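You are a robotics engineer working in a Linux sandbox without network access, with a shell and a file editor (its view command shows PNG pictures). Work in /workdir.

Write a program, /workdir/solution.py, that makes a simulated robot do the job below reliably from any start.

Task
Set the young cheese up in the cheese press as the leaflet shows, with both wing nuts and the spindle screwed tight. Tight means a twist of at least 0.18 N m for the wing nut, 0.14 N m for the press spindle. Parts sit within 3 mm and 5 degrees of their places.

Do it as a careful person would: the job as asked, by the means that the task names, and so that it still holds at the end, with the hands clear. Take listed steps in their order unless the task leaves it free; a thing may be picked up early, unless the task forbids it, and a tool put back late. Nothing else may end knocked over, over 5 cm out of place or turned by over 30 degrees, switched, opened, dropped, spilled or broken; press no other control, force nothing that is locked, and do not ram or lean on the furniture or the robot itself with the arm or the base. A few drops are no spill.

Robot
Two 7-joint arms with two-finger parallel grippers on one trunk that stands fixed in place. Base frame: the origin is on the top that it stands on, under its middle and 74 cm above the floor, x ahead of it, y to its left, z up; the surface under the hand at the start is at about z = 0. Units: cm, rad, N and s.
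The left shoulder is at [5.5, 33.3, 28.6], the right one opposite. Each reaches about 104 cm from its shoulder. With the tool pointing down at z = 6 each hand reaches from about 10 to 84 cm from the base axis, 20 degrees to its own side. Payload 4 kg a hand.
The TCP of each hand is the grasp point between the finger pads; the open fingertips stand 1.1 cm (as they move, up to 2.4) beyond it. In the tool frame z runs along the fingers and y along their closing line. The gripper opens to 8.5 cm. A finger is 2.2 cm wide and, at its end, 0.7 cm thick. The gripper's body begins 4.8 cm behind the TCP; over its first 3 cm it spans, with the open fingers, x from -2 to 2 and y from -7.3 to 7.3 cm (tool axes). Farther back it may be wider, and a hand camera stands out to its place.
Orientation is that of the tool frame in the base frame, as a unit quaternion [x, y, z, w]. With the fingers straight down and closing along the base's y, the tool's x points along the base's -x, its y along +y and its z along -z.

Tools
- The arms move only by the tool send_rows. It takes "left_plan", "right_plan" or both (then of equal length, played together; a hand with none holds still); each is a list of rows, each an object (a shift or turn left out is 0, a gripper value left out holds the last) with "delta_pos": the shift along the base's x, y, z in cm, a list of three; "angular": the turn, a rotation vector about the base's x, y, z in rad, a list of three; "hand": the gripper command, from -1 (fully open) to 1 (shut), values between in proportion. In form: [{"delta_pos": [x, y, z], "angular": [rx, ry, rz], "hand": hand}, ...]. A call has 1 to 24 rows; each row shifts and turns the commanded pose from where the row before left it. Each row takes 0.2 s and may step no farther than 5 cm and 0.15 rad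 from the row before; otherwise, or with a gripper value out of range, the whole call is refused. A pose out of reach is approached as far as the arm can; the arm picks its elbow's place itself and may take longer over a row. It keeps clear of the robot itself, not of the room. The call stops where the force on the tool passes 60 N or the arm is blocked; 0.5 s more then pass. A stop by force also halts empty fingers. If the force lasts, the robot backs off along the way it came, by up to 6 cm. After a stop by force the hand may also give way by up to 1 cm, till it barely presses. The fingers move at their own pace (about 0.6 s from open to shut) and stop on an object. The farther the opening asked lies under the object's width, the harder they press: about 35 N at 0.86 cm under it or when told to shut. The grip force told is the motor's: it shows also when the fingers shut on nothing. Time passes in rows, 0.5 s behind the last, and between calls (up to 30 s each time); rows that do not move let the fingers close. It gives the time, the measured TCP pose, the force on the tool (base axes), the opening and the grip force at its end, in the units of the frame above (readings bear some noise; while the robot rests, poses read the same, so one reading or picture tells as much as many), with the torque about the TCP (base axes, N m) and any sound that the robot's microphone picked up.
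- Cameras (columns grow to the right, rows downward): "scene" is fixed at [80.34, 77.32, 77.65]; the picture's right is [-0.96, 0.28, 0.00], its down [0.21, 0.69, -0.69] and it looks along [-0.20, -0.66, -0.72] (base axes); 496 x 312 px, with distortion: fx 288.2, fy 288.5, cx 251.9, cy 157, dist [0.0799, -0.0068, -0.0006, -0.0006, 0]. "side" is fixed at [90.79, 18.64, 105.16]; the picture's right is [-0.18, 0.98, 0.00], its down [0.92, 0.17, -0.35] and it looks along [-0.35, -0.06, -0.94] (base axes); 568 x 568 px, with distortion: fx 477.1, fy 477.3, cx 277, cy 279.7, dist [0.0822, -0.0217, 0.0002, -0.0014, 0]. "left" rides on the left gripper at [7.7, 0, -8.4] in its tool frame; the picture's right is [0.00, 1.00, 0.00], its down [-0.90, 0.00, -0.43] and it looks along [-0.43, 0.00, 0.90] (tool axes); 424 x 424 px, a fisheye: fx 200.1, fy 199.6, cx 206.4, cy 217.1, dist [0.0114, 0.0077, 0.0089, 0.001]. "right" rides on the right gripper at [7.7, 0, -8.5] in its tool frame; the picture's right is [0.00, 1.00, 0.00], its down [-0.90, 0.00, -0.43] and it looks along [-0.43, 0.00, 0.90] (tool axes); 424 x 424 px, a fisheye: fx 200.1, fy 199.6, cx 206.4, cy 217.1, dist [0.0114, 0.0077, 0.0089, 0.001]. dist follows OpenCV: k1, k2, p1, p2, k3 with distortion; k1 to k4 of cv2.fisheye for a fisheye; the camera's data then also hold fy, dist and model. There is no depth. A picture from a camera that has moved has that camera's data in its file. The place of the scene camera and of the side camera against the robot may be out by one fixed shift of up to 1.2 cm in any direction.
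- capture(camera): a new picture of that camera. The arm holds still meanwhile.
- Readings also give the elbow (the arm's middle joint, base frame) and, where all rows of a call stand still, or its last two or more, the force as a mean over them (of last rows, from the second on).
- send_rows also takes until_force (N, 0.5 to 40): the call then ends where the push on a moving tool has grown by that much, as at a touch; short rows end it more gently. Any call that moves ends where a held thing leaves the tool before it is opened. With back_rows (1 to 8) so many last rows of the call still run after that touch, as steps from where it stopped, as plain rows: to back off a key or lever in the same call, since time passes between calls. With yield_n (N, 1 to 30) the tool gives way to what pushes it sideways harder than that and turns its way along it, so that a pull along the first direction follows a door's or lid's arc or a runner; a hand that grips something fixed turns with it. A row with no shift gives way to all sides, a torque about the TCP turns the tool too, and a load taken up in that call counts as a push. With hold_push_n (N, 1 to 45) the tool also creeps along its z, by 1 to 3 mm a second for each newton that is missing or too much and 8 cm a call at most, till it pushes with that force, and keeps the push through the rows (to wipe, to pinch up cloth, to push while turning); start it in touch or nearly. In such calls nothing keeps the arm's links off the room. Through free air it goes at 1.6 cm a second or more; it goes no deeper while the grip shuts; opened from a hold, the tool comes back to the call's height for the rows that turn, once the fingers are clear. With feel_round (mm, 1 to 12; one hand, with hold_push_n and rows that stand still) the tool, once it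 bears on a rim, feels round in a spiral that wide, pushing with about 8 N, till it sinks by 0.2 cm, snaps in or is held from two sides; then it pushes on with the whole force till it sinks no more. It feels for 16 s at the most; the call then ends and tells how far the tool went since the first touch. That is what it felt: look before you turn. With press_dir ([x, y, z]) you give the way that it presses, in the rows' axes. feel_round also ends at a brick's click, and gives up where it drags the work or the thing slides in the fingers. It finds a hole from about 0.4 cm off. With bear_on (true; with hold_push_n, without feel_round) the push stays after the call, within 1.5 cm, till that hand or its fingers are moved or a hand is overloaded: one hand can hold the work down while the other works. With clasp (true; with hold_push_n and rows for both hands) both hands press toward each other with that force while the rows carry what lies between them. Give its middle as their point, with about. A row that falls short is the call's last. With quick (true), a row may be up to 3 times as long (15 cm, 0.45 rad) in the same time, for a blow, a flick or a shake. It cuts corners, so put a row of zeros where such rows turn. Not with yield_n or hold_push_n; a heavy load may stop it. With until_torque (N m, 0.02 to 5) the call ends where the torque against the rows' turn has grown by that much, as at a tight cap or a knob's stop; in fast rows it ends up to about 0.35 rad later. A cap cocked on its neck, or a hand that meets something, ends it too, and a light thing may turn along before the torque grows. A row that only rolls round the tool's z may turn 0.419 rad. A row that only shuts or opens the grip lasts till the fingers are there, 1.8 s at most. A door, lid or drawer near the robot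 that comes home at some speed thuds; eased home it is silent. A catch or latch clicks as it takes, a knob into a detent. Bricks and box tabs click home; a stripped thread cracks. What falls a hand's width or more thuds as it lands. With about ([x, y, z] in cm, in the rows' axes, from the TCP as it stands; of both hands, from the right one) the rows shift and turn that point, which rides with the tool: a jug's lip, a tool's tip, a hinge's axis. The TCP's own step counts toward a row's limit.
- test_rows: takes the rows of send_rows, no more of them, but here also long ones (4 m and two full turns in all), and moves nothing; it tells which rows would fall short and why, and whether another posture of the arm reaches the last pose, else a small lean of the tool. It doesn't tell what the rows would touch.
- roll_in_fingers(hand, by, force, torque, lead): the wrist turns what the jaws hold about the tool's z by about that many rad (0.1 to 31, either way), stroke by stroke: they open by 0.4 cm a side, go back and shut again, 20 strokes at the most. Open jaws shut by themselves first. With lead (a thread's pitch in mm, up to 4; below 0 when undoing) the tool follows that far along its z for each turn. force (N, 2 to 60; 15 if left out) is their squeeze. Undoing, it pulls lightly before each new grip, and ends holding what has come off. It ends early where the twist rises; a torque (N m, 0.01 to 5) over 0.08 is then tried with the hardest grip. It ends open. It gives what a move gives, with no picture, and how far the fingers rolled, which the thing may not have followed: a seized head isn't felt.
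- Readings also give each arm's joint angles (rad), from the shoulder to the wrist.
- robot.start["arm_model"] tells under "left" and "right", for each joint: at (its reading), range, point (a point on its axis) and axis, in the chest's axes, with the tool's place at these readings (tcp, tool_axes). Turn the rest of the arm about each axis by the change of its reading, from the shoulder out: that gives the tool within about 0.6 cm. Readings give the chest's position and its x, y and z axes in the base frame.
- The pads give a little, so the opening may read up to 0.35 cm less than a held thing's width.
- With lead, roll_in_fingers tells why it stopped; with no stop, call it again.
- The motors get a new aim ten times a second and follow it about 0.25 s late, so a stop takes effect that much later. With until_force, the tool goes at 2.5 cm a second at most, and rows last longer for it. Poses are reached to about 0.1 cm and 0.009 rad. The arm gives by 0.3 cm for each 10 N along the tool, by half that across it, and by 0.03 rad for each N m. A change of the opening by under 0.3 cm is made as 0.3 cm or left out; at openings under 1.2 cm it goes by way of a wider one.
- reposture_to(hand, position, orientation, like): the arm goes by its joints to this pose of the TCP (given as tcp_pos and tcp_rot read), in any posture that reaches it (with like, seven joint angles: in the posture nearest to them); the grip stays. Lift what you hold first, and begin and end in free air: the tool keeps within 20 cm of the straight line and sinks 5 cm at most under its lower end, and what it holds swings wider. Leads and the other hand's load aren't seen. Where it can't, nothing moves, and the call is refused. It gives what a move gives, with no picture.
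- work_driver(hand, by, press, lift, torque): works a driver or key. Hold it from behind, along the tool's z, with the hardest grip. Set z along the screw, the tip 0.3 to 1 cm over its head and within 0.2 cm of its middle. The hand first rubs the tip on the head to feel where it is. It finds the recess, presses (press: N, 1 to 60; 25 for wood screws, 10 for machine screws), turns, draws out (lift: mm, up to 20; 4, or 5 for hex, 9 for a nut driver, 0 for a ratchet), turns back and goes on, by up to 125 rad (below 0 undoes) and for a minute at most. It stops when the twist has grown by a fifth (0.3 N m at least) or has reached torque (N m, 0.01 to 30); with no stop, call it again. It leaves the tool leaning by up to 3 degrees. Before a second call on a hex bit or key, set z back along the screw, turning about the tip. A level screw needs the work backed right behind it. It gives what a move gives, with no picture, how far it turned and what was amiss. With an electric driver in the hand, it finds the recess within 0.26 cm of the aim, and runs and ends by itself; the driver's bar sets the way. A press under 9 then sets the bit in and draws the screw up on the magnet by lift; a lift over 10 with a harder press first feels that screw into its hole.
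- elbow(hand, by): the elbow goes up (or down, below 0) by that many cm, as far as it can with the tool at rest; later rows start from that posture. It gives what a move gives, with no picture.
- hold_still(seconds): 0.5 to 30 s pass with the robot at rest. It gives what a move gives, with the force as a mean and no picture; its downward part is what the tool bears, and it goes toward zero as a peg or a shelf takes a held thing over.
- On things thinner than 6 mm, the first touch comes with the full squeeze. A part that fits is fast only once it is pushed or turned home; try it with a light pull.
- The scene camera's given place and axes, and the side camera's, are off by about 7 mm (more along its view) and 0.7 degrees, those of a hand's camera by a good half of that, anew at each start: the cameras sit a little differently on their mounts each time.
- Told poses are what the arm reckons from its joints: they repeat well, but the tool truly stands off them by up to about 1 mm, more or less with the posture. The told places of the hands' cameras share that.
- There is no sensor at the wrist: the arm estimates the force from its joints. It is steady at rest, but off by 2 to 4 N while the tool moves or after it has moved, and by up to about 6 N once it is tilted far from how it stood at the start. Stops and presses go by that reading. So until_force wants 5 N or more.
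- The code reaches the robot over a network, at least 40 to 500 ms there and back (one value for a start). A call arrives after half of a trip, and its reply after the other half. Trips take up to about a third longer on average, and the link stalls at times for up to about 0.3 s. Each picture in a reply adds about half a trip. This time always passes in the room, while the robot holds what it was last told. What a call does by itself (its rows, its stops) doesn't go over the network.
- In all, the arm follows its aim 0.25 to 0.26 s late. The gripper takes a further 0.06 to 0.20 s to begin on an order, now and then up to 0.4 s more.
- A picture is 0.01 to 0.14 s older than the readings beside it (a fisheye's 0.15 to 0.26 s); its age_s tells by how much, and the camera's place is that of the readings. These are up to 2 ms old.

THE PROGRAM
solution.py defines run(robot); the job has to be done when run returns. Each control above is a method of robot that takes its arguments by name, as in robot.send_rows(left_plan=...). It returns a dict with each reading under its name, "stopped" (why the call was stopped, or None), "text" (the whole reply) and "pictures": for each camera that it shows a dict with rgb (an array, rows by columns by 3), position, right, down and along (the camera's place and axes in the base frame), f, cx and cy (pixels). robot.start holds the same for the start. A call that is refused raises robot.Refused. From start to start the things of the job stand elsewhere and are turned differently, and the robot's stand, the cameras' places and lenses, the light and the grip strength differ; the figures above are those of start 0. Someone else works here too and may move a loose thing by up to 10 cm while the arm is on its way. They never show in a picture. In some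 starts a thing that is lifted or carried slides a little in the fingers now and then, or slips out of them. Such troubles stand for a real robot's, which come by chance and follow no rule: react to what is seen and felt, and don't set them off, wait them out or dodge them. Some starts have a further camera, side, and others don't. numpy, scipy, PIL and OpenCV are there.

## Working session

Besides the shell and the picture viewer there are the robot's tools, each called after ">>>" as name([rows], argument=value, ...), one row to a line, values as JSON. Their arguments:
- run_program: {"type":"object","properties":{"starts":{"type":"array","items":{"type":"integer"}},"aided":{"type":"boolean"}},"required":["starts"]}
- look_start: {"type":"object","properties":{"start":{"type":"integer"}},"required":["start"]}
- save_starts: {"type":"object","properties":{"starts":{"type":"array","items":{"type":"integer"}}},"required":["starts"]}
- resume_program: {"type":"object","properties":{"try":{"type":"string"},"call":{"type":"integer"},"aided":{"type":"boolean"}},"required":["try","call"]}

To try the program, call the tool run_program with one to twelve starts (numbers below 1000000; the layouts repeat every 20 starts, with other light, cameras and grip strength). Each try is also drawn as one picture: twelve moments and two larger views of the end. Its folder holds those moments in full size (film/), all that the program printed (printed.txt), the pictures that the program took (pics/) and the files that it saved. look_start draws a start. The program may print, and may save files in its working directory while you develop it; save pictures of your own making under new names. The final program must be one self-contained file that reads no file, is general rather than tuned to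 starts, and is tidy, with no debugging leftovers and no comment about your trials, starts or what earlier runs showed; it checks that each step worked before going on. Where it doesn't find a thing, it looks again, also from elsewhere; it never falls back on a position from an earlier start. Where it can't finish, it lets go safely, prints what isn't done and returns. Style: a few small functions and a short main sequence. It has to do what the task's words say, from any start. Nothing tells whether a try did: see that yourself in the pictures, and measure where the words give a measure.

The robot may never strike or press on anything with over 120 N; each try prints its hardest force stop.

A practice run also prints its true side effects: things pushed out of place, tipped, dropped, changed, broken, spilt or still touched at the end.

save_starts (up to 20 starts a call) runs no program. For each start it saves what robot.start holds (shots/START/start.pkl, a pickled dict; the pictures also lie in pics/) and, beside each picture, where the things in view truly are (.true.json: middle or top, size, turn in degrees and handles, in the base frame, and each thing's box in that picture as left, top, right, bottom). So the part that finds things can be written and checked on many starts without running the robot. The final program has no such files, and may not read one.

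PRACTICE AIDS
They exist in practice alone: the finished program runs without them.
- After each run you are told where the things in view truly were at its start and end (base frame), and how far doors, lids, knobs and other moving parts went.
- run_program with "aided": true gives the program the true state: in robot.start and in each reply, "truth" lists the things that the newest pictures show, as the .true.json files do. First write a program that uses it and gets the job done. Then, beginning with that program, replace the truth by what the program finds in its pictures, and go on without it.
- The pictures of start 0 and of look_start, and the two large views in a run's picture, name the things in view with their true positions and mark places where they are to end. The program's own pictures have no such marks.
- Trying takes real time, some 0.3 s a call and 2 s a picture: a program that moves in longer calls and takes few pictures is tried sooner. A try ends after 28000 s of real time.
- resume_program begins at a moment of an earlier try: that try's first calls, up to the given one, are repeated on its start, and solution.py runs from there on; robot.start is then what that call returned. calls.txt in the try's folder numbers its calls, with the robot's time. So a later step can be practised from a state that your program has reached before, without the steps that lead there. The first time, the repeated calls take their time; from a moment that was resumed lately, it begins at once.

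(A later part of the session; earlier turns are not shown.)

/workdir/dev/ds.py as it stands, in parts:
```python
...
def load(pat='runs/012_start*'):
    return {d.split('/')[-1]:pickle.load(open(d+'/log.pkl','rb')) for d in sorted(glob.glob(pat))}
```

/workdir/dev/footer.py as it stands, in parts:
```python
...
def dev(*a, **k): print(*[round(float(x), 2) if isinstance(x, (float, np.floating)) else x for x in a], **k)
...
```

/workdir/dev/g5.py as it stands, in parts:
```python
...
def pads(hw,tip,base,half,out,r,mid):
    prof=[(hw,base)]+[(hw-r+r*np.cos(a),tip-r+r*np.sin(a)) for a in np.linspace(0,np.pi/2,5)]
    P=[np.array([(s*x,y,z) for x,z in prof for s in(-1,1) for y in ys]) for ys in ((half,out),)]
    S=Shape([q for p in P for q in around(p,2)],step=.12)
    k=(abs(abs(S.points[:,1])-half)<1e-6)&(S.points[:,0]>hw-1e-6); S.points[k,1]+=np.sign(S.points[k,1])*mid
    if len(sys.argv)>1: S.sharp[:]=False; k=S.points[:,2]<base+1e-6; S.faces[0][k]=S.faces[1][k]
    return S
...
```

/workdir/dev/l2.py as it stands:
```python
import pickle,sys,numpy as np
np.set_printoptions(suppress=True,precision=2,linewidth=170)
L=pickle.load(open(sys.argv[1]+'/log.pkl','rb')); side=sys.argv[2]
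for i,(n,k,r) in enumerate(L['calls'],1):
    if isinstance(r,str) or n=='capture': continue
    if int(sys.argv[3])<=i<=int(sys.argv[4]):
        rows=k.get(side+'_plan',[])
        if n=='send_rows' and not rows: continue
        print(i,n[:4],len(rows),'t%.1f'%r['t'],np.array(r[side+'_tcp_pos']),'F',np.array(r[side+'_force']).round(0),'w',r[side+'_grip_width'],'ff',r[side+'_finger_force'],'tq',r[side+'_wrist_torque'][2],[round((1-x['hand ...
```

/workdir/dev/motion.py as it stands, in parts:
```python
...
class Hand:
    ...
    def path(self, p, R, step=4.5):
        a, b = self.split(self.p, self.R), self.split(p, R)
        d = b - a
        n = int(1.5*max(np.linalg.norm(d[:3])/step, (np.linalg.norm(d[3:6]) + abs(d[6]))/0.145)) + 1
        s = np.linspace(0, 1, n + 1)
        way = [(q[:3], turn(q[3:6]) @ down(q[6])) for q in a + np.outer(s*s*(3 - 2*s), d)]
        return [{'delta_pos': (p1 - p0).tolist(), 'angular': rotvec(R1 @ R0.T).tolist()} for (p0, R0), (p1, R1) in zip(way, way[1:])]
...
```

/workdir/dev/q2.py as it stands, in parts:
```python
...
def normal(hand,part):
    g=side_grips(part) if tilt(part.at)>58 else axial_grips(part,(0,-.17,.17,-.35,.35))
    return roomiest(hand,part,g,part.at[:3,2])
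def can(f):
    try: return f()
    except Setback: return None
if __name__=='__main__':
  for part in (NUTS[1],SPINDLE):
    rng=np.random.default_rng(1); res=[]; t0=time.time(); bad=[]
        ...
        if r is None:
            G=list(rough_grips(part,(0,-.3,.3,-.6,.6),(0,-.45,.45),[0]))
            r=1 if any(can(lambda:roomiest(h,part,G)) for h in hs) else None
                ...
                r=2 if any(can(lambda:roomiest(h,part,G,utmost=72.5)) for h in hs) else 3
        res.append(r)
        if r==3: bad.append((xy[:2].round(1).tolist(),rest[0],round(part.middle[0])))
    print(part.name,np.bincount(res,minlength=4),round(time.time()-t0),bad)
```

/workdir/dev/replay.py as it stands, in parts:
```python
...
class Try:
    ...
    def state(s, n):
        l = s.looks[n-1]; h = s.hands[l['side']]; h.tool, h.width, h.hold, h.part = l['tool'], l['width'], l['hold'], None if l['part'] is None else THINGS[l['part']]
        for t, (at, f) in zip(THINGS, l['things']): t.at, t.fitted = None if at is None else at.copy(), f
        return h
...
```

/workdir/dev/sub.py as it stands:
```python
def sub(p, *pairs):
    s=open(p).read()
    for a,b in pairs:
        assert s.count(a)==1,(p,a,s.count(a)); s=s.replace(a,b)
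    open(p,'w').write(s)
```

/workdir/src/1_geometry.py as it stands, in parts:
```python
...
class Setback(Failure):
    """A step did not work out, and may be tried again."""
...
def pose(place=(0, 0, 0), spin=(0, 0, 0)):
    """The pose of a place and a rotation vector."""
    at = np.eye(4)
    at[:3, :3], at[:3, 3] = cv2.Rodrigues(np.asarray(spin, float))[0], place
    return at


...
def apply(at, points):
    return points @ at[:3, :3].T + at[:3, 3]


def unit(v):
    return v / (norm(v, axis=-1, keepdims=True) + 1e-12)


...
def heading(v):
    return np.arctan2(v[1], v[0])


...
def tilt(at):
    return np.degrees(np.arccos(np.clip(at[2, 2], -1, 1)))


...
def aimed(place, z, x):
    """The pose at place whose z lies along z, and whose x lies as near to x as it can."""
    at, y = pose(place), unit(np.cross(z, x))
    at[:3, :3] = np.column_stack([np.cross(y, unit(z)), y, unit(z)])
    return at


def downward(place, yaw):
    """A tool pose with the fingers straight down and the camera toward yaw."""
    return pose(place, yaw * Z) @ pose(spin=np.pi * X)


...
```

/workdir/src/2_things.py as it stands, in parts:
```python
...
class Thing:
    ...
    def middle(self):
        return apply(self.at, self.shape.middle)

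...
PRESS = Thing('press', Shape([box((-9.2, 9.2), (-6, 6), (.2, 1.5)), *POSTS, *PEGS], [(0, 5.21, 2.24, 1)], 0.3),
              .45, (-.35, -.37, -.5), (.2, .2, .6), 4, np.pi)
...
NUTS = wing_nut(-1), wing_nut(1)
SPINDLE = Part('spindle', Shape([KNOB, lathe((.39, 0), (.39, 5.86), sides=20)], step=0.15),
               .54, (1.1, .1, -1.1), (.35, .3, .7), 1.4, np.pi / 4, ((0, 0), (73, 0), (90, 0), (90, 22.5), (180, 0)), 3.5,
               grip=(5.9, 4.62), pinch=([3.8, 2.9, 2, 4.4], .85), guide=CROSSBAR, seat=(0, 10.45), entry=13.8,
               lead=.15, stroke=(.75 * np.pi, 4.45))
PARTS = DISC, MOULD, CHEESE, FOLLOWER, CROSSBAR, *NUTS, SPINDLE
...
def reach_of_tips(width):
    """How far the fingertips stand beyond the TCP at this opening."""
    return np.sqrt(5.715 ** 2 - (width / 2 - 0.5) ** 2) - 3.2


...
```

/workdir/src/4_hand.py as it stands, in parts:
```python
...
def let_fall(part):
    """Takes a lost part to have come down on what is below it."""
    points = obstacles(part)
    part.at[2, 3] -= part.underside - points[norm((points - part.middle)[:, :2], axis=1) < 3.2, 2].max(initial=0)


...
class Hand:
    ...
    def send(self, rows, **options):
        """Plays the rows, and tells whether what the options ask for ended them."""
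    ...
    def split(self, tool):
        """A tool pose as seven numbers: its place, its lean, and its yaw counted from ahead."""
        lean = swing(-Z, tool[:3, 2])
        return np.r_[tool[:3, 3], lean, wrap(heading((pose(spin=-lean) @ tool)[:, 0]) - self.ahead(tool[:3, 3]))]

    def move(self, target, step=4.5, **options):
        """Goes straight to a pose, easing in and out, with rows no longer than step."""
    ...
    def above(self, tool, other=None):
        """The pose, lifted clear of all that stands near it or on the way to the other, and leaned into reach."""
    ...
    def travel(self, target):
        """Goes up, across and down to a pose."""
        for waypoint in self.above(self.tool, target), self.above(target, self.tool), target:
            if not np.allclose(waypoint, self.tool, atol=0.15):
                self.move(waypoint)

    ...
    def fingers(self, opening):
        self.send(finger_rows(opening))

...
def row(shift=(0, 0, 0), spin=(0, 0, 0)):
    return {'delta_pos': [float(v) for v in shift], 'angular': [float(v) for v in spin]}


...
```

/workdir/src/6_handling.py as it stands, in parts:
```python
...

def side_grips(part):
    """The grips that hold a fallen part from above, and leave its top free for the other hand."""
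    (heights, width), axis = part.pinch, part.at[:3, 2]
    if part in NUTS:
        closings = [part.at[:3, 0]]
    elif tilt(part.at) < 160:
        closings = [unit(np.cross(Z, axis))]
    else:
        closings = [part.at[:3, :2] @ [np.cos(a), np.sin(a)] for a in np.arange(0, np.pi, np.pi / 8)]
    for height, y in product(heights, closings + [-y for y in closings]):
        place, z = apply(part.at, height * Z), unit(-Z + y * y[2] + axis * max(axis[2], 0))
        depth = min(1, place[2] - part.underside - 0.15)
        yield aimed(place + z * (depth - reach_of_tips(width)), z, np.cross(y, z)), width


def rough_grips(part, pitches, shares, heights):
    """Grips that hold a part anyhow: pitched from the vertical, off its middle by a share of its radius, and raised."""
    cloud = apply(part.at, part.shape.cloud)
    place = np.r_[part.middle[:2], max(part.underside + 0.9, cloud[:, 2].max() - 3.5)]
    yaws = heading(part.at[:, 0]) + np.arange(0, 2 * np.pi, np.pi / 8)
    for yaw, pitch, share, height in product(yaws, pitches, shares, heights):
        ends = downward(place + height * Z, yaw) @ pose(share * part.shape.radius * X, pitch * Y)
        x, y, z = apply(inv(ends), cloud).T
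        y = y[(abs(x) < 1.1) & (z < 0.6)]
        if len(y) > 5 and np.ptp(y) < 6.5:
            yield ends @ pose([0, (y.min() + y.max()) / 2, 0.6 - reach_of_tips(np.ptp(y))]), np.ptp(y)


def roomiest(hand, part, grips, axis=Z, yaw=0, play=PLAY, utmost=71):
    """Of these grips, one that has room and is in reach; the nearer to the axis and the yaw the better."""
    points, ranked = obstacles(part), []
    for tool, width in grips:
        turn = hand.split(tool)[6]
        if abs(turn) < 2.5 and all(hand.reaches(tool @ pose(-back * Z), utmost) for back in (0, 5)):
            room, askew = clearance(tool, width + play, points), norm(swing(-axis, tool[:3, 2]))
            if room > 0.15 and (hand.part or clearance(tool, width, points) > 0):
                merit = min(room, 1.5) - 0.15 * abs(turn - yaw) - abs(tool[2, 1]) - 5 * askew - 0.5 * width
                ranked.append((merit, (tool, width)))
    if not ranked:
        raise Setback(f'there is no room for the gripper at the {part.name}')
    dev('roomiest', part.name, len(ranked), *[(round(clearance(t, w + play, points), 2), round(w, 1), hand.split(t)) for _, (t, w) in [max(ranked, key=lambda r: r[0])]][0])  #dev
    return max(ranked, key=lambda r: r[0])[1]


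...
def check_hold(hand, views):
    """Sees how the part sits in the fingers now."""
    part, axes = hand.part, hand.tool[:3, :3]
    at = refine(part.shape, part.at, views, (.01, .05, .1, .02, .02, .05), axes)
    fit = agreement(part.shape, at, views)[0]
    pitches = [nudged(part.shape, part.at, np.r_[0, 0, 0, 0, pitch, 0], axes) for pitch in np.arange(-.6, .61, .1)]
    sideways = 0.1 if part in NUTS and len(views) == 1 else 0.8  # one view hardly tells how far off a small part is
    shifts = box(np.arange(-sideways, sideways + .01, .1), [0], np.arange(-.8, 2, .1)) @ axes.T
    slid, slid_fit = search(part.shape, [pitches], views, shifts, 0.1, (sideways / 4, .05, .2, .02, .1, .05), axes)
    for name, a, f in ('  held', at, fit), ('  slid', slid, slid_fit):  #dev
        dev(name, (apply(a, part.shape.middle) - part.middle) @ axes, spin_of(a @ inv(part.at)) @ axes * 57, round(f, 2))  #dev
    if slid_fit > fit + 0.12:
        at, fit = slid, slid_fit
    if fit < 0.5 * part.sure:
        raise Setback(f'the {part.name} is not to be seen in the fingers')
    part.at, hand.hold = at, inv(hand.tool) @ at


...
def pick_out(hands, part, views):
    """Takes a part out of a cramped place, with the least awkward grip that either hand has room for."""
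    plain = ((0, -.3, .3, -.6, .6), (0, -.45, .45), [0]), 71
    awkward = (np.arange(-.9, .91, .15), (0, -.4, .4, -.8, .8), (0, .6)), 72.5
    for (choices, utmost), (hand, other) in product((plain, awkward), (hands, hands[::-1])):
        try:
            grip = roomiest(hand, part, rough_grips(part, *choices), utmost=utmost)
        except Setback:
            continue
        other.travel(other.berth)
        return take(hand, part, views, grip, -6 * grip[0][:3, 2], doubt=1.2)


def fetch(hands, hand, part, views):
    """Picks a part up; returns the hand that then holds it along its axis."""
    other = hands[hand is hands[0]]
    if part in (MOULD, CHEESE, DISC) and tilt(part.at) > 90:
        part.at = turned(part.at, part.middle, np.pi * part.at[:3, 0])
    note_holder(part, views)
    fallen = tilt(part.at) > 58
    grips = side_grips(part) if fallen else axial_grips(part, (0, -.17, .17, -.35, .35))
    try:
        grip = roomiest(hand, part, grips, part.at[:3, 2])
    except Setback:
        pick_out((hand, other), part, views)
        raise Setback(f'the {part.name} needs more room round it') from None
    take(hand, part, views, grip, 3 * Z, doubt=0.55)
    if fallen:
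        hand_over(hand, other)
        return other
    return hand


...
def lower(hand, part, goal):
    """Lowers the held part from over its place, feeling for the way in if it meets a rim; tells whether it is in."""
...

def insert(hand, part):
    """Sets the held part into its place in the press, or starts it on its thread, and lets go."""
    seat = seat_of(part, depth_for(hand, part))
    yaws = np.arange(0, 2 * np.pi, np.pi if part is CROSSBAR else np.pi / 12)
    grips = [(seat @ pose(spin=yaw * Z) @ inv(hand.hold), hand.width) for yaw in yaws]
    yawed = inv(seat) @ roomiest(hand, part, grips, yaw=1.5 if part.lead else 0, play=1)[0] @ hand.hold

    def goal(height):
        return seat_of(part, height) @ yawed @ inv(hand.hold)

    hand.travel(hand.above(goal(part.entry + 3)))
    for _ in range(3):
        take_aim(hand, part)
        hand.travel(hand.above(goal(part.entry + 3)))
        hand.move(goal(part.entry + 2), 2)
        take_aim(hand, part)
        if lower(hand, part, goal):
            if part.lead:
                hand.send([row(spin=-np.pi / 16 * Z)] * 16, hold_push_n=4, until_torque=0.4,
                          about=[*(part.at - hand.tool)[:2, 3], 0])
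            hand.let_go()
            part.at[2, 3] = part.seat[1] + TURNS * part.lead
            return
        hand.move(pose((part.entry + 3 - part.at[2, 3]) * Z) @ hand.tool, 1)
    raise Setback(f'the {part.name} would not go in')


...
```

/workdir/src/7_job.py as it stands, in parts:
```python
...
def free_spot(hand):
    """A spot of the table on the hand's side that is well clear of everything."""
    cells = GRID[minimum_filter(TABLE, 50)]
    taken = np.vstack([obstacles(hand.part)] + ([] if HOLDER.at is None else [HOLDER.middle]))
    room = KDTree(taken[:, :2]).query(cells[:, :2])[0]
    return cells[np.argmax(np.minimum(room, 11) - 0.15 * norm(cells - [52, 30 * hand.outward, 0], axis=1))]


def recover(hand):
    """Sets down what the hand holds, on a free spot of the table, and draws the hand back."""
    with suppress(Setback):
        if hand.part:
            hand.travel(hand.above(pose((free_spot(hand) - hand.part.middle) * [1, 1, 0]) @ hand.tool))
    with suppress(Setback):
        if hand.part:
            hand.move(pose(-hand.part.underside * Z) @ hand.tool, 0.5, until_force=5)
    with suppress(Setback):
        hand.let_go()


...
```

View /workdir/tmp/p1.png

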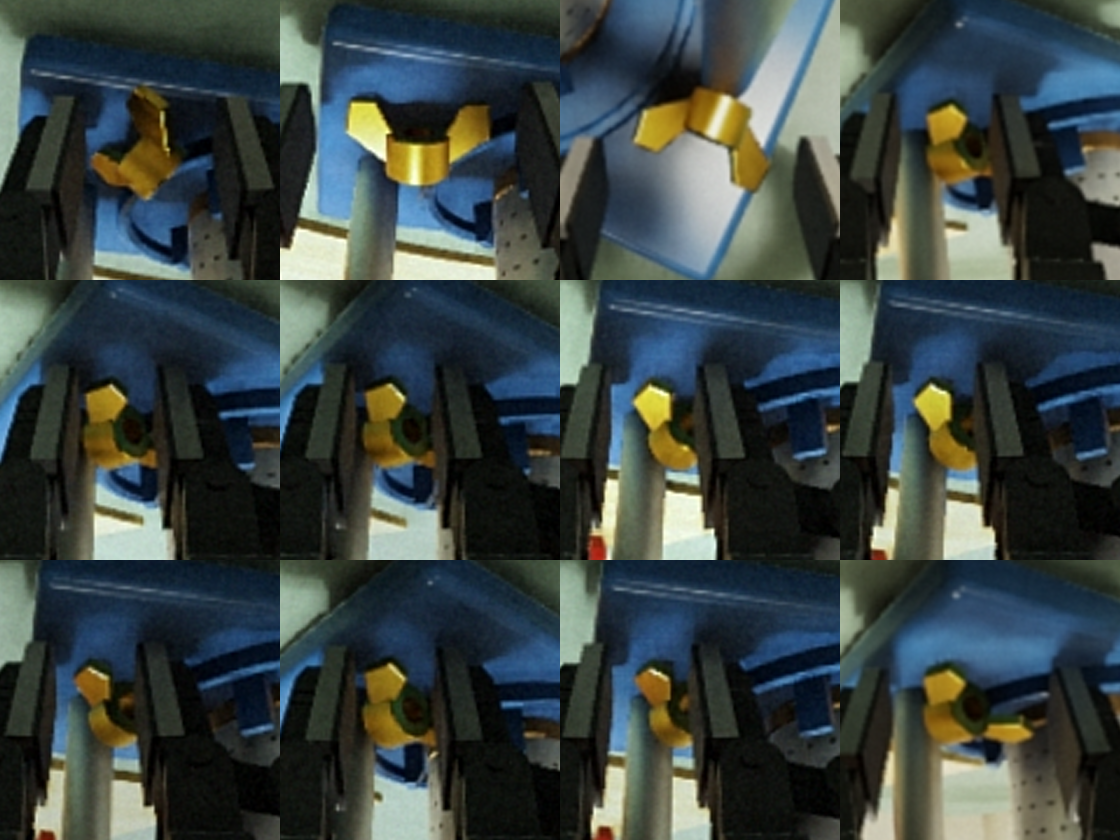

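```bash
cd /workdir && grep -a -E "Trying|roomiest wing|closed wing|STOP|TEXT|in place\? wing" runs/025_start9/dev.txt | uniq | cut -c1-130 | head -60; python3 - <<'E'
import pickle,numpy as np
L=pickle.load(open('runs/025_start9/log.pkl','rb')); last=None
for i,(n,k,r) in enumerate(L['calls'],1):
    if isinstance(r,str): continue
    for t in r.get('truth',[]):
        if t['name']=='spindle parts board' and t['centre']!=last:
            last=t['centre']; print(i,last,t['yaw'],r.get('left_tcp_pos'),r.get('left_force'),r.get('left_grip_width'))
E
```

```text
STOP 291 stopped in row 2 (left hand): it sank and bears again, or is held from two sides; the commanded pose is now th
in place? wing nut [  3.91 -25.66 -12.87] 2.0
roomiest wing nut 5 4.0 1.8 [58.25 24.07  3.78  0.02  0.03 -0.   -0.31]
closed wing nut 1.8
roomiest wing nut 19 0.93 1.8 [58.84 -1.73 17.4  -0.03  0.03  0.    1.5 ]
in place? wing nut [0.05 0.03 0.82] 0.4
roomiest wing nut 2 1.88 4.0 [58.82 -1.88 17.87 -0.   -0.    0.    1.51]
    twist 0.39STOP 388 stopped in row 1 (left hand): the held thing left the tool; the commanded pose is now the measured one
in place? wing nut [0.04 0.   0.05] 0.9
in place? wing nut [ -3.15 -45.39 -12.83] 0.7
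roomiest wing nut 4 0.24 1.8 [53.85 44.86  3.79 -0.16  0.    0.    1.28]
closed wing nut 1.8
roomiest wing nut 19 1.0 1.8 [45.17  0.21 17.41 -0.14  0.1   0.    1.63]
TEXT heard: thud
STOP 432 stopped in row 14 (left hand): the held thing left the tool; the commanded pose is now the measured one
Trying the wing nut again: the wing nut slipped out of the fingers
in place? wing nut [  2.5  -23.47 -13.05] 126.7
roomiest wing nut 1 3.84 4 [45.05 23.78  3.35  0.02 -0.01  0.   -0.4 ]
closed wing nut 4.0
TEXT heard: thud
STOP 472 stopped in row 23 (left hand): the held thing left the tool; the commanded pose is now the measured one
Trying the wing nut again: the wing nut slipped out of the fingers
in place? wing nut [-18.89 -13.07 -13.78] 88.3
roomiest wing nut 1 0.76 4 [66.13 10.66  2.44 -0.33  0.17  0.   -0.19]
Trying the wing nut again: the hand met something on its way to the wing nut
in place? wing nut [-18.88 -13.07 -13.83] 89.3
roomiest wing nut 73 1.75 2.1 [65.4  10.45  2.83 -0.   -0.    0.    1.37]
closed wing nut 1.96
Trying the wing nut again: the wing nut needs more room round it
in place? wing nut [ -6.05 -29.86 -13.04] 91.9
roomiest wing nut 1 1.53 4 [55.73 28.81  3.17 -0.32  0.19  0.   -0.44]
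Trying the wing nut again: the hand met something on its way to the wing nut
in place? wing nut [ -6.03 -29.85 -13.04] 91.4
roomiest wing nut 119 1.69 2.1 [54.95 28.6   3.61 -0.   -0.    0.    1.13]
closed wing nut 1.96
Trying the wing nut again: the wing nut needs more room round it
in place? wing nut [  1.67 -18.58 -13.8 ] 88.6
roomiest wing nut 1 0.78 4 [46.56 18.63  2.42 -0.32  0.18  0.   -0.22]
Trying the wing nut again: the hand met something on its way to the wing nut
in place? wing nut [  1.68 -18.58 -13.82] 90.8
roomiest wing nut 89 1.45 2.1 [45.81 18.45  2.85 -0.   -0.    0.    1.37]
closed wing nut 1.2
Trying the wing nut again: the wing nut needs more room round it
in place? wing nut [-12.5  -41.94 -13.03] 93.1
roomiest wing nut 2 1.76 4 [63.51 40.11  3.22 -0.29  0.18  0.   -0.68]
closed wing nut 2.8
Trying the wing nut again: the fingers read 2.8 cm on the wing nut
in place? wing nut [-12.49 -41.6  -13.02] 91.3
roomiest wing nut 2 1.81 4 [63.46 39.76  3.24 -0.28  0.19  0.   -0.7 ]
closed wing nut 1.68
Trying the wing nut again: the fingers read 1.68 cm on the wing nut
in place? wing nut [-11.49 -43.09 -12.86] 2.4
roomiest wing nut 10 3.91 1.8 [61.82 41.2   3.78  0.04 -0.02  0.    1.43]
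closed wing nut 1.8
roomiest wing nut 19 0.96 1.8 [44.95  0.07 17.41 -0.    0.01  0.    1.62]
in place? wing nut [-0.01  0.01  0.8 ] 1.4
roomiest wing nut 2 1.93 4.0 [44.94 -0.02 17.85 -0.    0.    0.    1.63]
in place? wing nut [-0.03  0.01  0.04] 1.5
1 [52.9, 34.0, 1.9] 94.0 [46.89, 27.43, 30.1] [1.1, -0.1, 1.7] 8.52
628 [52.8, 34.1, 1.9] 94.0 [45.58, 18.49, 2.75] [-0.4, -0.9, 2.5] 2.96
675 [53.1, 33.9, 1.9] 94.0 [45.88, 18.46, 3.23] [-0.3, -0.1, 10.5] 1.2
737 [52.4, 33.2, 1.9] 93.0 [63.72, 40.06, 3.67] [-0.8, -2.4, 9.1] 2.8
765 [51.7, 32.6, 1.9] 92.0 [63.63, 39.69, 3.72] [2.0, -2.5, 9.7] 1.68
```

```bash
cd /workdir && cat > dev/q1.py <<'E'
import sys; sys.path.insert(0,'dev')
from sub import sub
s=open('src/6_handling.py').read()
a=s.index('def rough_grips'); b=s.index('def roomiest')
s=s[:a]+'''def rough_grips(part, shares):
    """Grips that hold a part anyhow, off its middle by these shares of its radius, with the bulk of
    what is near the pads well between them."""
    cloud = apply(part.at, part.shape.cloud)
    yaws = heading(part.at[:, 0]) + np.arange(0, 2 * np.pi, np.pi / 8)
    for yaw, pitch, share in product(yaws, np.arange(-.9, .91, .15), shares):
        height = max(part.underside + 0.85 + 0.5 * abs(pitch), cloud[:, 2].max() - 3.5)
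        ends = downward([*part.middle[:2], height], yaw) @ pose(share * part.shape.radius * X, pitch * Y)
        x, y, z = apply(inv(ends), cloud).T
        near, y = np.hypot(x, z) < 2.4, y[(abs(x) < 1.1) & (z < 0.6)]
        if len(y) > 20 and np.ptp(y) < 6.5 and abs(x[near].mean()) < 0.7 and z[near].mean() < 0.35:
            yield ends @ pose([0, (y.min() + y.max()) / 2, 0.6 - reach_of_tips(np.ptp(y))]), np.ptp(y)


'''+s[b:]
open('src/6_handling.py','w').write(s)
sub('src/6_handling.py',
('''    plain = ((0, -.3, .3, -.6, .6), (0, -.45, .45), [0]), 71
    awkward = (np.arange(-.9, .91, .15), (0, -.4, .4, -.8, .8), (0, .6)), 72.5
    for (choices, utmost), (hand, other) in product((plain, awkward), (hands, hands[::-1])):
        try:
            grip = roomiest(hand, part, rough_grips(part, *choices), utmost=utmost)
''','''    for shares, (hand, other) in product(([0], [-.15, .15], [-.3, .3, -.45, .45, -.7, .7]), (hands, hands[::-1])):
        try:
            grip = roomiest(hand, part, rough_grips(part, shares), utmost=72)
'''))
s=open('dev/q2.py').read()
a=s.index("            G=list(rough_grips(part,(0,"); b=s.index("        res.append(r)")
s=s[:a]+'''            r=4
            for j,sh in enumerate(([0], [-.15, .15], [-.3, .3, -.45, .45, -.7, .7])):
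                G=list(rough_grips(part,sh))
                if any(can(lambda:roomiest(h,part,G,utmost=72)) for h in hs): r=j+1; break
'''+s[b:].replace('r==3','r==4').replace('minlength=4','minlength=5')
s=s.replace("for part in (NUTS[1],SPINDLE):","for part in [eval(a) for a in sys.argv[2:]]:")
open('dev/q2.py','w').write(s)
E
python3 dev/q1.py; export OMP_NUM_THREADS=1; python3 dev/q2.py 100 'NUTS[1]' & python3 dev/q2.py 50 SPINDLE FOLLOWER CHEESE MOULD DISC CROSSBAR; wait
```

```text
wing nut [31 60  1  0  8] 228 [([-1.9, 8.1], 0, 37), ([4.6, -1.0], 0, 55), ([4.2, 1.9], 48, 51), ([-10.2, 1.2], 0, 40), ([11.7, 7.8], 48, 35), ([6.5, -2.0], 0, 48), ([10.3, -0.9], 0, 56), ([6.8, 7.8], 0, 36)]
spindle [37 11  1  0  1] 51 [([-8.1, 8.9], 90, 36)]
follower [30 20  0  0  0] 48 []
cheese [41  9  0  0  0] 41 []
mould [46  4  0  0  0] 23 []
draining disc [49  0  0  0  1] 28 [([13.8, 10.0], 0, 30)]
crossbar [20 23  2  5  0] 69 []/workdir/src/6_handling.py:41: RuntimeWarning: Mean of empty slice.
  if len(y) > 20 and np.ptp(y) < 6.5 and abs(x[near].mean()) < 0.7 and z[near].mean() < 0.35:
numpy/_core/_methods.py:144: RuntimeWarning: invalid value encountered in scalar divide
  ret = ret.dtype.type(ret / rcount)
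```

```bash
cd /workdir && cat > dev/q1.py <<'E'
import sys; sys.path.insert(0,'dev')
from sub import sub
s=open('src/6_handling.py').read()
a=s.index('def rough_grips'); b=s.index('def roomiest')
s=s[:a]+'''def pinch_on(points):
    """Where the fingers meet the points (in a frame at the middle of their ends), or None if the pinch would
    squeeze them out: either their bulk or their widest place has to lie well between the pads."""
    x, y, z = points.T
    inner, outer = (y[(abs(x) < 1.1 + margin) & (z < 0.6 + margin)] for margin in (-0.35, 0.1))
    near = np.hypot(x, z) < 2.4
    if len(inner) < 6 or not near.any() or np.ptp(outer) > 6.5:
        return None
    if np.ptp(inner) > np.ptp(outer) - 0.2 or (abs(x[near].mean()) < 0.7 and z[near].mean() < 0.35):
        return outer.min(), outer.max()


def rough_grips(part, shares):
    """Grips that hold a part anyhow, off its middle by these shares of its radius."""
    cloud = apply(part.at, part.shape.cloud)
    yaws = heading(part.at[:, 0]) + np.arange(0, 2 * np.pi, np.pi / 8)
    for yaw, pitch, share in product(yaws, np.arange(-.9, .91, .15), shares):
        height = max(part.underside + 0.85 + 0.5 * abs(pitch), cloud[:, 2].max() - 3.5)
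        ends = downward([*part.middle[:2], height], yaw) @ pose(share * part.shape.radius * X, pitch * Y)
        if sides := pinch_on(apply(inv(ends), cloud)):
            yield ends @ pose([0, np.mean(sides), 0.6 - reach_of_tips(np.ptp(sides))]), np.ptp(sides)


'''+s[b:]
open('src/6_handling.py','w').write(s)
sub('src/6_handling.py',
("product(([0], [-.15, .15], [-.3, .3, -.45, .45, -.7, .7]), (hands","product(([0], [-.15, .15, -.3, .3], [-.5, .5, -.75, .75, -.95, .95]), (hands"),
("""        closings = [part.at[:3, 0]]
""","""        closings = [] if on_one_wing(part) else [part.at[:3, 0]]
"""),
('''def side_grips(part):
''','''def on_one_wing(part):
    """Whether the part is a nut that lies on its side, with one wing too low to be pinched."""
    return part in NUTS and tilt(part.at) > 58 and abs(part.at[2, 0]) > 0.22


def side_grips(part):
'''),
("    if fit < 0.5 * part.sure:\n        raise Setback(f'the {part.name} is not to be seen in the fingers')","    if fit < 0.7 * part.sure:\n        raise Setback(f'the {part.name} does not sit right in the fingers')"),
('''def insert(hand, part):
''','''def start_thread(hand, part):
    """Gives the held part half a turn on its thread; tells whether it then holds against a light pull."""
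    hand.send([row(spin=-np.pi / 16 * Z)] * 16, hold_push_n=4, until_torque=0.4, about=[*(part.at - hand.tool)[:2, 3], 0])
    before = hand.tool[2, 3]  #dev
    caught = hand.move(pose(Z) @ hand.tool, 0.25, until_force=10)
    dev('pulled', part.name, caught, hand.tool[2, 3] - before)  #dev
    return caught


def insert(hand, part):
'''),
("""        if lower(hand, part, goal):
            if part.lead:
                hand.send([row(spin=-np.pi / 16 * Z)] * 16, hold_push_n=4, until_torque=0.4,
                          about=[*(part.at - hand.tool)[:2, 3], 0])
""","""        if lower(hand, part, goal) and (not part.lead or start_thread(hand, part)):
"""),
("raise Setback(f'the {part.name} needs more room round it') from None","raise Setback(f'the {part.name} cannot be gripped properly as it lies') from None"))
sub('src/7_job.py',
('''def recover(hand):
    """Sets down what the hand holds, on a free spot of the table, and draws the hand back."""
    with suppress(Setback):
        if hand.part:
            hand.travel(hand.above(pose((free_spot(hand) - hand.part.middle) * [1, 1, 0]) @ hand.tool))
    with suppress(Setback):
        if hand.part:
            hand.move(pose(-hand.part.underside * Z) @ hand.tool, 0.5, until_force=5)
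''','''def tipped_onto_wings(hand):
    """The tool pose, turned so that a nut that is held on its side will come to rest on both its wings."""
    at = hand.part.at
    tipped = aimed(at[:3, 3], unit(at[:3, 2] * [1, 1, 0]) - 0.8 * Z, at[:3, 0] * [1, 1, 0]) @ inv(hand.hold)
    return tipped if on_one_wing(hand.part) and tilt(tipped) > 125 else hand.tool


def recover(hand):
    """Sets down what the hand holds, on a free spot of the table, and draws the hand back."""
    with suppress(Setback):
        if hand.part:
            hand.travel(hand.above(pose((free_spot(hand) - hand.part.middle) * [1, 1, 0]) @ tipped_onto_wings(hand)))
    with suppress(Setback):
        if hand.part:
            hand.move(pose(-hand.part.underside * Z) @ hand.tool, 0.5, until_force=5)
            hand.move(pose(0.8 * abs(hand.tool[2, 1]) * Z) @ hand.tool)  # room for the lower finger to open
'''))
sub('dev/q2.py',("([0], [-.15, .15], [-.3, .3, -.45, .45, -.7, .7])","([0], [-.15, .15, -.3, .3], [-.5, .5, -.75, .75, -.95, .95])"))
E
python3 dev/q1.py; export OMP_NUM_THREADS=1; python3 dev/q2.py 100 'NUTS[1]' & python3 - <<'E'
import sys; sys.path.insert(0,'dev')
from replay import *
def show(T,n,near):
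    T.state(n); part=min(NUTS,key=lambda p:norm(p.middle-near)); print(n,part.middle,round(tilt(part.at)),on_one_wing(part),part.at[2,0].round(2))
    for sh in ([0], [-.15, .15, -.3, .3], [-.5, .5, -.75, .75, -.95, .95]):
        for h in T.hands.values():
            h.part=None
            try: g=roomiest(h,part,rough_grips(part,sh),utmost=72)
            except Setback: continue
            print('   ',h.side,apply(inv(g[0]),part.middle)-[0,0,reach_of_tips(g[1])],'y in nut',g[0][:3,1]@part.at[:3,:3])
            h.tool,h.part,h.hold=g[0],part,inv(g[0])@part.at; t=tipped_onto_wings(h); print('    tipped',round(180-tilt(t)),round(tilt(t@h.hold)),h.split(t)); return
    print('    none')
T=Try('024_start9'); show(T,len(T.looks),[62,-3,1])
T=Try('025_start41')
for n in (108,113,118,123,136): show(T,n,[50,11,2])
T=Try('025_start9')
for n in range(100,150):
    if T.looks[n-1]['width']<8 and T.looks[n-2]['width']>8 and T.looks[n-1]['part'] is None: show(T,n,T.looks[n-1]['tool'][:3,3])
E
wait
```

```text
109 [62.51 -2.99  1.08] 3 False 0.04
roomiest wing nut 3 0.39 0.4 [64.19 -0.83  2.87 -0.24  0.18  0.   -1.7 ]
    left [ 2.09 -0.01  0.02] y in nut [-0.    1.    0.02]
    tipped 17 3 [64.19 -0.83  2.87 -0.24  0.18  0.   -1.7 ]
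108 [50.78  9.8   2.68] 130 False 0.01
roomiest wing nut 5 0.33 2.1 [50.81  9.18  4.6   0.26  0.14 -0.   -0.58]
    left [ 0.04 -0.27 -0.48] y in nut [-0.38 -0.6  -0.71]
    tipped 17 130 [50.81  9.18  4.6   0.26  0.14 -0.   -0.58]
113 [51.2  10.68  2.58] 124 False -0.03
roomiest wing nut 2 0.45 4.1 [51.63 10.04  4.33  0.29  0.34 -0.   -0.23]
    left [ 0.09 -0.21 -0.41] y in nut [-0.92  0.19  0.33]
    tipped 26 124 [51.63 10.04  4.33  0.29  0.34 -0.   -0.23]
118 [51.82 12.46  2.68] 91 True -0.37
roomiest wing nut 3 0.16 3.5 [52.32 11.74  4.43  0.2   0.4  -0.   -0.04]
    left [ 0.07 -0.41 -0.46] y in nut [-0.66 -0.25  0.71]
    tipped 26 91 [52.32 11.74  4.43  0.2   0.4  -0.   -0.04]
123 [50.35 12.46  2.68] 98 False -0.13
roomiest wing nut 2 0.16 3.9 [51.15 13.6   4.14 -0.84  0.33  0.   -1.54]
    left [-0.3   0.31 -0.36] y in nut [-0.92 -0.17 -0.36]
    tipped 52 98 [51.15 13.6   4.14 -0.84  0.33  0.   -1.54]
136 [50.45 12.37  2.72] 91 True -0.39
    none
103 [65.36 10.49  1.  ] 88 True -0.36
roomiest wing nut 87 3.14 2.1 [65.4  10.46  2.81 -0.   -0.    0.    1.38]
    left [-0.   -0.05 -0.68] y in nut [-0.   -0.03  1.  ]
    tipped 45 129 [65.79  9.44  1.6   0.7   0.36 -0.    1.26]
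107 [65.35 10.49  0.95] 89 True -0.37
roomiest wing nut 87 3.1 2.1 [65.4  10.45  2.78 -0.   -0.    0.    1.37]
    left [ 0.   -0.06 -0.66] y in nut [-0.   -0.01  1.  ]
    tipped 44 129 [65.76  9.43  1.6   0.7   0.33 -0.    1.25]
120 [54.92 28.64  1.75] 92 True -0.36
roomiest wing nut 141 3.88 2.1 [54.96 28.61  3.55 -0.   -0.    0.    1.13]
    left [ 0.   -0.05 -0.68] y in nut [-0.    0.04  1.  ]
    tipped 41 129 [55.29 27.66  2.49  0.65  0.32 -0.    1.02]
124 [54.9  28.63  1.75] 91 True -0.37
roomiest wing nut 141 3.89 2.1 [54.95 28.6   3.56 -0.   -0.    0.    1.13]
    left [-0.   -0.06 -0.67] y in nut [-0.    0.03  1.  ]
    tipped 42 129 [55.29 27.63  2.47  0.66  0.32 -0.    1.02]
129 [45.78 18.48  0.98] 89 True -0.36
roomiest wing nut 122 3.12 2.1 [45.83 18.45  2.8  -0.   -0.    0.    1.35]
    left [ 0.   -0.06 -0.67] y in nut [ 0.   -0.03  1.  ]
    tipped 45 129 [46.2  17.44  1.6   0.7   0.35 -0.    1.24]
133 [45.76 18.48  0.97] 91 True -0.35
roomiest wing nut 122 3.13 2.1 [45.81 18.45  2.8  -0.   -0.    0.    1.37]
    left [ 0.   -0.06 -0.65] y in nut [0.   0.02 1.  ]
    tipped 42 129 [46.17 17.47  1.69  0.66  0.33 -0.    1.26]
146 [62.71 40.    1.76] 93 True -0.34
roomiest wing nut 131 3.91 2.2 [62.75 39.98  3.58 -0.   -0.    0.    0.89]
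    left [-0.   -0.04 -0.66] y in nut [0.   0.06 1.  ]
    tipped 40 129 [63.07 39.05  2.58  0.62  0.3  -0.    0.78]
wing nut [31 60  3  0  6] 266 [([-1.9, 8.1], 0, 37), ([4.6, -1.0], 0, 55), ([4.2, 1.9], 48, 51), ([-10.2, 1.2], 0, 40), ([11.7, 7.8], 48, 35), ([6.8, 7.8], 0, 36)]
```

```bash
cd /workdir && cat > dev/drop.py <<'E'

# ---- practice only: let parts fall near the press, to exercise the recovery
_insert, _drops, _chance = insert, {}, []
def insert(hand, part):
    if not _chance:
        _chance.append(np.random.default_rng(int(abs(hand.mount[0, 3]) * 1e6)))
        for p, mean in zip(PARTS, DROPS): _drops[p] = int(mean + _chance[0].uniform())
    rng = _chance[0]
    if _drops[part] > 0:
        _drops[part] -= 1
        a = heading(hand.tool[:3, 3] - PRESS.at[:3, 3]) + rng.normal() * 0.35
        shift = (PRESS.at[:3, 3] + rng.uniform(5, 15) * np.array([np.cos(a), np.sin(a), 0]) - part.middle) * [1, 1, 0]
        hand.travel(hand.above(pose(shift) @ hand.tool))
        hand.part = None
        with suppress(Setback): hand.fingers(hand.width + 2)
        let_fall(part)
        raise Setback('DROP')
    _insert(hand, part)
E
echo "DROPS=(.25,.25,.35,.5,.25,2,1,.8)" > dev/dropn.py; grep -a -n "in press crossbar" -A3 runs/025_start40/dev.txt | cut -c1-150;  grep -a -B2 "in press crossbar" runs/025_start40/dev.txt | cut -c1-100
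```

```text
116:  in press crossbar [ 0.03 -0.07  0.  ] 1.1 0.64
117-in place? crossbar [-0.06 -0.02  0.  ] 1.1
118-[300/69][303/70][306/71]  guess wing nut [52.9  29.5   0.86] 2 0.58
119-in place? wing nut [ 24.48  -6.66 -12.94] 1.8
lowered crossbar False 0.04
[289/66][292/67][295/68]  recheck press [-0.01  0.02  0.  ] 0.2 0.78
  in press crossbar [ 0.03 -0.07  0.  ] 1.1 0.64
```

```bash
cd /workdir && python3 build.py resume 025_start40 68
```

```text
resume at call 295 [False, False, True, True, True, True, False, True, False, False]
1286 lines
```

>>> resume_program(try="025_start40", call=295, aided=true)

```text
start 40: the program ran to its end; ended at 1687 s after 339 calls; force stops 0; side effects: none; picture: runs/026_start40/film.png
truly, at the start (base frame, cm): cheese press middle [44.3, 12.9, 7.5], turned -97.0 degrees; draining disc middle [60.3, -13.8, 2.0], turned 86.0 degrees; cheese mould middle [69.7, -11.5, 3.3], turned -109.0 degrees; young cheese middle [48.6, -9.5, 3.0], turned -32.0 degrees; wooden follower middle [40.5, -23.0, 2.8], turned 67.0 degrees; crossbar middle [61.4, 37.6, 1.6], turned -86.0 degrees; press spindle middle [47.5, 46.1, 3.3], turned -72.0 degrees; wing nut middle [52.9, 29.5, 1.9], turned 43.0 degrees; wing nut middle [58.3, 52.0, 1.9], turned -108.0 degrees; mould parts board middle [52.4, -19.3, 0.8], turned 86.0 degrees; spindle parts board middle [52.1, 39.6, 1.9], turned 87.0 degrees; cheese press leaflet middle [24.8, 7.6, 13.3], turned 92.0 degrees
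truly, at the end (base frame, cm): cheese press middle [43.4, 12.0, 7.5], turned -99.0 degrees; draining disc middle [43.4, 12.0, 2.2], turned 111.0 degrees; cheese mould middle [43.5, 12.0, 5.4], turned 6.0 degrees; young cheese middle [43.4, 12.0, 4.8], turned -17.0 degrees; wooden follower middle [43.5, 12.0, 8.9], turned 107.0 degrees; crossbar middle [43.4, 11.9, 13.0], turned 82.0 degrees; press spindle middle [43.4, 11.9, 14.3], turned -151.0 degrees; wing nut middle [42.4, 5.1, 14.8], turned 18.0 degrees; wing nut middle [44.5, 18.9, 14.8], turned -146.0 degrees; spindle parts board middle [52.1, 39.6, 1.9], turned 87.0 degrees; mould parts board middle [52.4, -19.3, 0.8], turned 86.0 degrees; kitchen door lever middle [22.9, -69.4, 28.1], turned to -0.0 degrees (shut 0.0, open 40.0); cheese press leaflet middle [24.8, 7.6, 13.3], turned 92.0 degrees
truly, parts that move: kitchen door lever turns from 0 (shut) to 40 (open) degrees: -0 at the start, -0 to -0 on the way, -0 at the end
Trying the spindle again: stopped in row 10 (right hand): the arm was blocked; the commanded pose is now the measured one
The cheese is set up in the press.
calls 339 shots 49 real 1958 cpu 10 mem 148
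```

```bash
cd /workdir; grep -a -E "pulled|lowered|Trying|STOP|felt|recheck press" runs/026_start40/dev.txt | cut -c1-130; python3 - <<'E'
import pickle,numpy as np
L=pickle.load(open('runs/026_start40/log.pkl','rb')); last=None
for i,(n,k,r) in enumerate(L['calls'],1):
    if isinstance(r,str): continue
    for t in r.get('truth',[]):
        if t['name']=='cheese press' and t['centre']!=last:
            last=t['centre']; print(i,last,t['yaw'],r.get('left_tcp_pos'),r.get('left_force'),r.get('right_tcp_pos'),r.get('right_force'))
E
```

```text
  recheck press [0.02 0.01 0.  ] 0.3 0.82
  recheck press [ 0.08 -0.04  0.  ] 0.3 0.84
lowered wing nut True 0.07
pulled wing nut True 0.0
[40/8][43/9][46/10]  recheck press [ 0.05 -0.03  0.  ] 0.2 0.78
    twist -0.15    twist -0.08    twist -0.12    twist 0.01    twist 0.05    twist 0.44STOP 83 stopped in row 1 (left hand): the h
    twist 0.69[93/13][96/14][99/15]  recheck press [0.04 0.02 0.  ] 0.2 0.78
  recheck press [ 0.03 -0.1   0.  ] 0.3 0.78
  recheck press [ 0.04 -0.13  0.  ] 0.3 0.76
lowered wing nut True 0.53
STOP 133 stopped in row 2 (left hand): it sank and bears again, or is held from two sides; the commanded pose is now th
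felt [ 0.03  0.22 -0.45] 0.08
pulled wing nut True -0.02
[141/23][144/24][147/25]  recheck press [0.03 0.2  0.  ] 0.1 0.77
    twist 0.08    twist 0.11    twist 0.32    twist 0.44STOP 182 stopped in row 1 (left hand): the held thing left the tool; the c
    twist 0.46    twist -0.02    twist -0.09    twist 0.82[197/28][200/29][203/30]  recheck press [-0.01 -0.01  0.  ] 0.1 0.78
  recheck press [0.   0.03 0.  ] 0.3 0.78
  recheck press [-0.01  0.08  0.  ] 0.3 0.77
lowered spindle False 0.02
pulled spindle False 0.0
STOP 268 stopped in row 10 (right hand): the arm was blocked; the commanded pose is now the measured one
Trying the spindle again: stopped in row 10 (right hand): the arm was blocked; the commanded pose is now the measured one
STOP 271 stopped in row 3 (right hand): the arm was blocked; the commanded pose is now the measured one
[280/42][283/43][286/44]  recheck press [-0.77 -0.93  0.  ] 0.4 0.74
    twist -0.18    twist 0.49    twist 0.71[331/47][334/48][337/49]  recheck press [-0.04 -0.06  0.  ] 0.2 0.81
1 [44.3, 12.9, 7.5] -97.0 [44.37, 12.87, 20.05] [-2.5, 0.2, 0.3] [46.05, -39.96, 29.96] [0.0, 1.5, -0.2]
34 [44.2, 12.9, 7.5] -97.0 [43.41, 5.97, 17.39] [-1.9, 3.0, -1.3] [46.05, -39.96, 29.96] [0.0, 1.6, -0.2]
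135 [44.2, 13.0, 7.5] -96.0 [44.89, 20.04, 17.46] [-3.2, 1.5, 0.3] [46.05, -39.96, 29.96] [-0.2, 1.4, -0.4]
268 [43.8, 12.3, 7.5] -97.0 [46.08, 39.96, 30.05] [-3.5, -0.9, -0.9] [43.85, 12.29, 19.62] [-1.5, -3.1, -1.6]
271 [43.4, 12.0, 7.5] -99.0 [46.1, 39.99, 36.05] [-2.2, 0.9, -0.4] [43.57, 12.08, 19.77] [-0.8, -2.2, -1.7]
```

```bash
cd /workdir && python3 dev/l2.py runs/026_start40 left 31 38; python3 dev/l2.py runs/026_start40 left 131 139; python3 dev/l2.py runs/026_start40 right 260 276; python3 - <<'E'
import pickle,numpy as np
L=pickle.load(open('runs/026_start40/log.pkl','rb'))
for i in range(262,274):
    n,k,r=L['calls'][i-1]
    print(i,{a:b for a,b in k.items() if 'plan' not in a},[(t['centre'],t['yaw']) for t in r.get('truth',[]) if t['name']=='press spindle'],r['stopped'])
E
```

```text
31 send 4 t748.8 [43.49  6.02 18.08] F [-2. -1. -1.] w 1.8 ff 39.6 tq -0.05 [] 
32 send 8 t751.2 [43.48  5.99 17.43] F [-3. -0. -0.] w 1.8 ff 39.8 tq 0.05 []  row 7 (left hand): the force on the tool changed 
33 send 16 t756.8 [43.46  5.98 17.39] F [-1.  5.  3.] w 1.8 ff 40.2 tq 0.17 [] 
34 send 8 t758.8 [43.41  5.97 17.39] F [-2.  3. -1.] w 1.8 ff 39.6 tq 0.12 []  row 5 (left hand): the force on the tool changed 
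35 send 2 t760.3 [43.39  5.83 17.36] F [-2.  1. -2.] w 2.75 ff 0.1 tq 0.08 [2.8] 
36 send 8 t762.9 [43.16  5.63 23.39] F [-1.  1. -2.] w 2.75 ff 0.1 tq 0.04 [] 
37 send 2 t764.8 [43.16  5.64 23.35] F [-1.  1. -2.] w 8.53 ff 0.0 tq 0.04 [8.5] 
38 send 7 t767.2 [43.47  6.09 22.51] F [-1.  1. -2.] w 8.53 ff 0.0 tq 0.05 [] 
131 send 4 t1048.1 [45.06 19.61 18.16] F [-1.  2. -2.] w 1.8 ff 39.6 tq 0.09 [] 
132 send 7 t1049.8 [45.06 19.58 18.01] F [-0.  1. -1.] w 1.8 ff 39.6 tq 0.17 []  row 4 (left hand): the force on the tool changed 
133 send 2 t1056.4 [45.09 19.8  17.56] F [-2.  3.  1.] w 1.8 ff 40.2 tq 0.11 []  row 2 (left hand): it sank and bears again, or is
134 send 16 t1062.0 [45.05 19.97 17.48] F [ 1. -1.  0.] w 1.8 ff 39.7 tq 0.16 [] 
135 send 8 t1064.2 [44.89 20.04 17.46] F [-3.  2.  0.] w 1.8 ff 39.4 tq 0.15 []  row 6 (left hand): the force on the tool changed 
136 send 2 t1065.7 [44.87 19.9  17.47] F [-2. -1. -0.] w 2.81 ff 0.1 tq 0.13 [2.8] 
137 send 8 t1068.3 [44.76 19.95 23.49] F [-2. -1.  0.] w 2.81 ff 0.0 tq 0.03 [] 
138 send 2 t1070.1 [44.76 19.95 23.46] F [-2. -1. -0.] w 8.53 ff 0.0 tq 0.04 [8.5] 
139 send 6 t1072.2 [44.94 19.96 22.5 ] F [-1.  2.  2.] w 8.53 ff 0.1 tq 0.03 [] 
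260 send 4 t1417.5 [44.19 12.9  22.17] F [ 0.  0. -2.] w 4.64 ff 39.5 tq -0.09 [] 
261 send 2 t1418.8 [44.24 12.83 22.77] F [-0.  1. -2.] w 4.64 ff 39.2 tq -0.16 [] 
262 send 2 t1420.2 [44.31 12.96 22.21] F [ 0. -0. -2.] w 4.64 ff 39.3 tq 0.01 [] 
263 send 2 t1421.5 [44.24 12.88 22.73] F [ 1.  0. -1.] w 4.64 ff 39.6 tq 0.02 [] 
264 send 2 t1422.8 [44.26 12.87 22.12] F [-1.  0.  1.] w 4.64 ff 38.9 tq 0.02 [] 
265 send 19 t1427.6 [44.17 12.92 19.49] F [-2. -1.  3.] w 4.64 ff 39.5 tq -0.04 [] 
266 send 16 t1433.2 [44.14 12.89 19.43] F [-0.  2.  4.] w 4.64 ff 39.4 tq 0.1 [] 
267 send 8 t1435.7 [44.14 12.89 19.43] F [ 3.  7. -4.] w 4.64 ff 39.3 tq 0.09 [] 
268 send 10 t1439.2 [43.85 12.29 19.62] F [-2. -3. -2.] w 4.64 ff 39.8 tq -0.11 []  row 10 (right hand): the arm was blocked; the com
271 send 3 t1445.4 [43.57 12.08 19.77] F [-1. -2. -2.] w 4.67 ff 39.5 tq -0.13 []  row 3 (right hand): the arm was blocked; the comm
272 send 24 t1447.2 [43.57 12.08 19.77] F [-2. -2. -1.] w 4.67 ff 39.7 tq -0.11 []  row 4 (right hand): the force on the tool changed
273 send 2 t1448.5 [43.58 12.08 19.77] F [-2. -3. -1.] w 4.67 ff 39.6 tq -0.06 [] 
274 send 2 t1450.3 [43.6  12.07 19.88] F [ 2.  0. -2.] w 5.68 ff 0.0 tq -0.04 [5.67] 
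275 send 8 t1452.9 [43.99 12.68 25.84] F [ 0.  2. -1.] w 5.68 ff 0.1 tq -0.15 [] 
262 {} [([44.3, 12.9, 17.9], -148.0)] None
263 {} [([44.3, 12.8, 18.4], -149.0)] None
264 {} [([44.3, 12.8, 17.8], -148.0)] None
265 {'until_force': 6} [([44.2, 12.9, 15.2], -149.0)] None
266 {'hold_push_n': 4, 'until_torque': 0.4, 'about': [np.float64(-0.07872079844890578), np.float64(-0.07806702545952326), 0]} [([44.2, 12.9, 15.1], 31.0)] None
267 {'until_force': 10} [([44.2, 12.9, 15.1], 31.0)] None
268 {} [([43.8, 12.2, 15.1], 31.0)] stopped in row 10 (right hand): the arm was blocked; the commanded pose is now the measured one
269 {} [([43.8, 12.2, 15.1], 31.0)] None
270 {} [([43.8, 12.2, 15.1], 31.0)] None
271 {} [([43.4, 11.9, 15.1], 31.0)] stopped in row 3 (right hand): the arm was blocked; the commanded pose is now the measured one
272 {'until_force': 5} [([43.4, 11.9, 15.1], 31.0)] stopped in row 4 (right hand): the force on the tool changed by as much as was asked; the commanded pose now lies on the row's line, as far along as the tool got
273 {} [([43.4, 11.9, 15.1], 31.0)] None
```

```bash
cd /workdir && cat > dev/q1.py <<'E'
import sys; sys.path.insert(0,'dev')
from sub import sub
sub('src/6_handling.py',
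("""    before = hand.tool[2, 3]  #dev
    caught = hand.move(pose(Z) @ hand.tool, 0.25, until_force=10)
    dev('pulled', part.name, caught, hand.tool[2, 3] - before)  #dev
    return caught
""","""    before = hand.tool[2, 3]
    hand.send([row(0.15 * Z)] * 5 + [{}], until_force=10)
    dev('pulled', part.name, hand.tool[2, 3] - before)  #dev
    return hand.tool[2, 3] < before + 0.4
"""))
E
python3 dev/q1.py; python3 build.py dev/dropn.py dev/drop.py
```

```text
1294 lines
```

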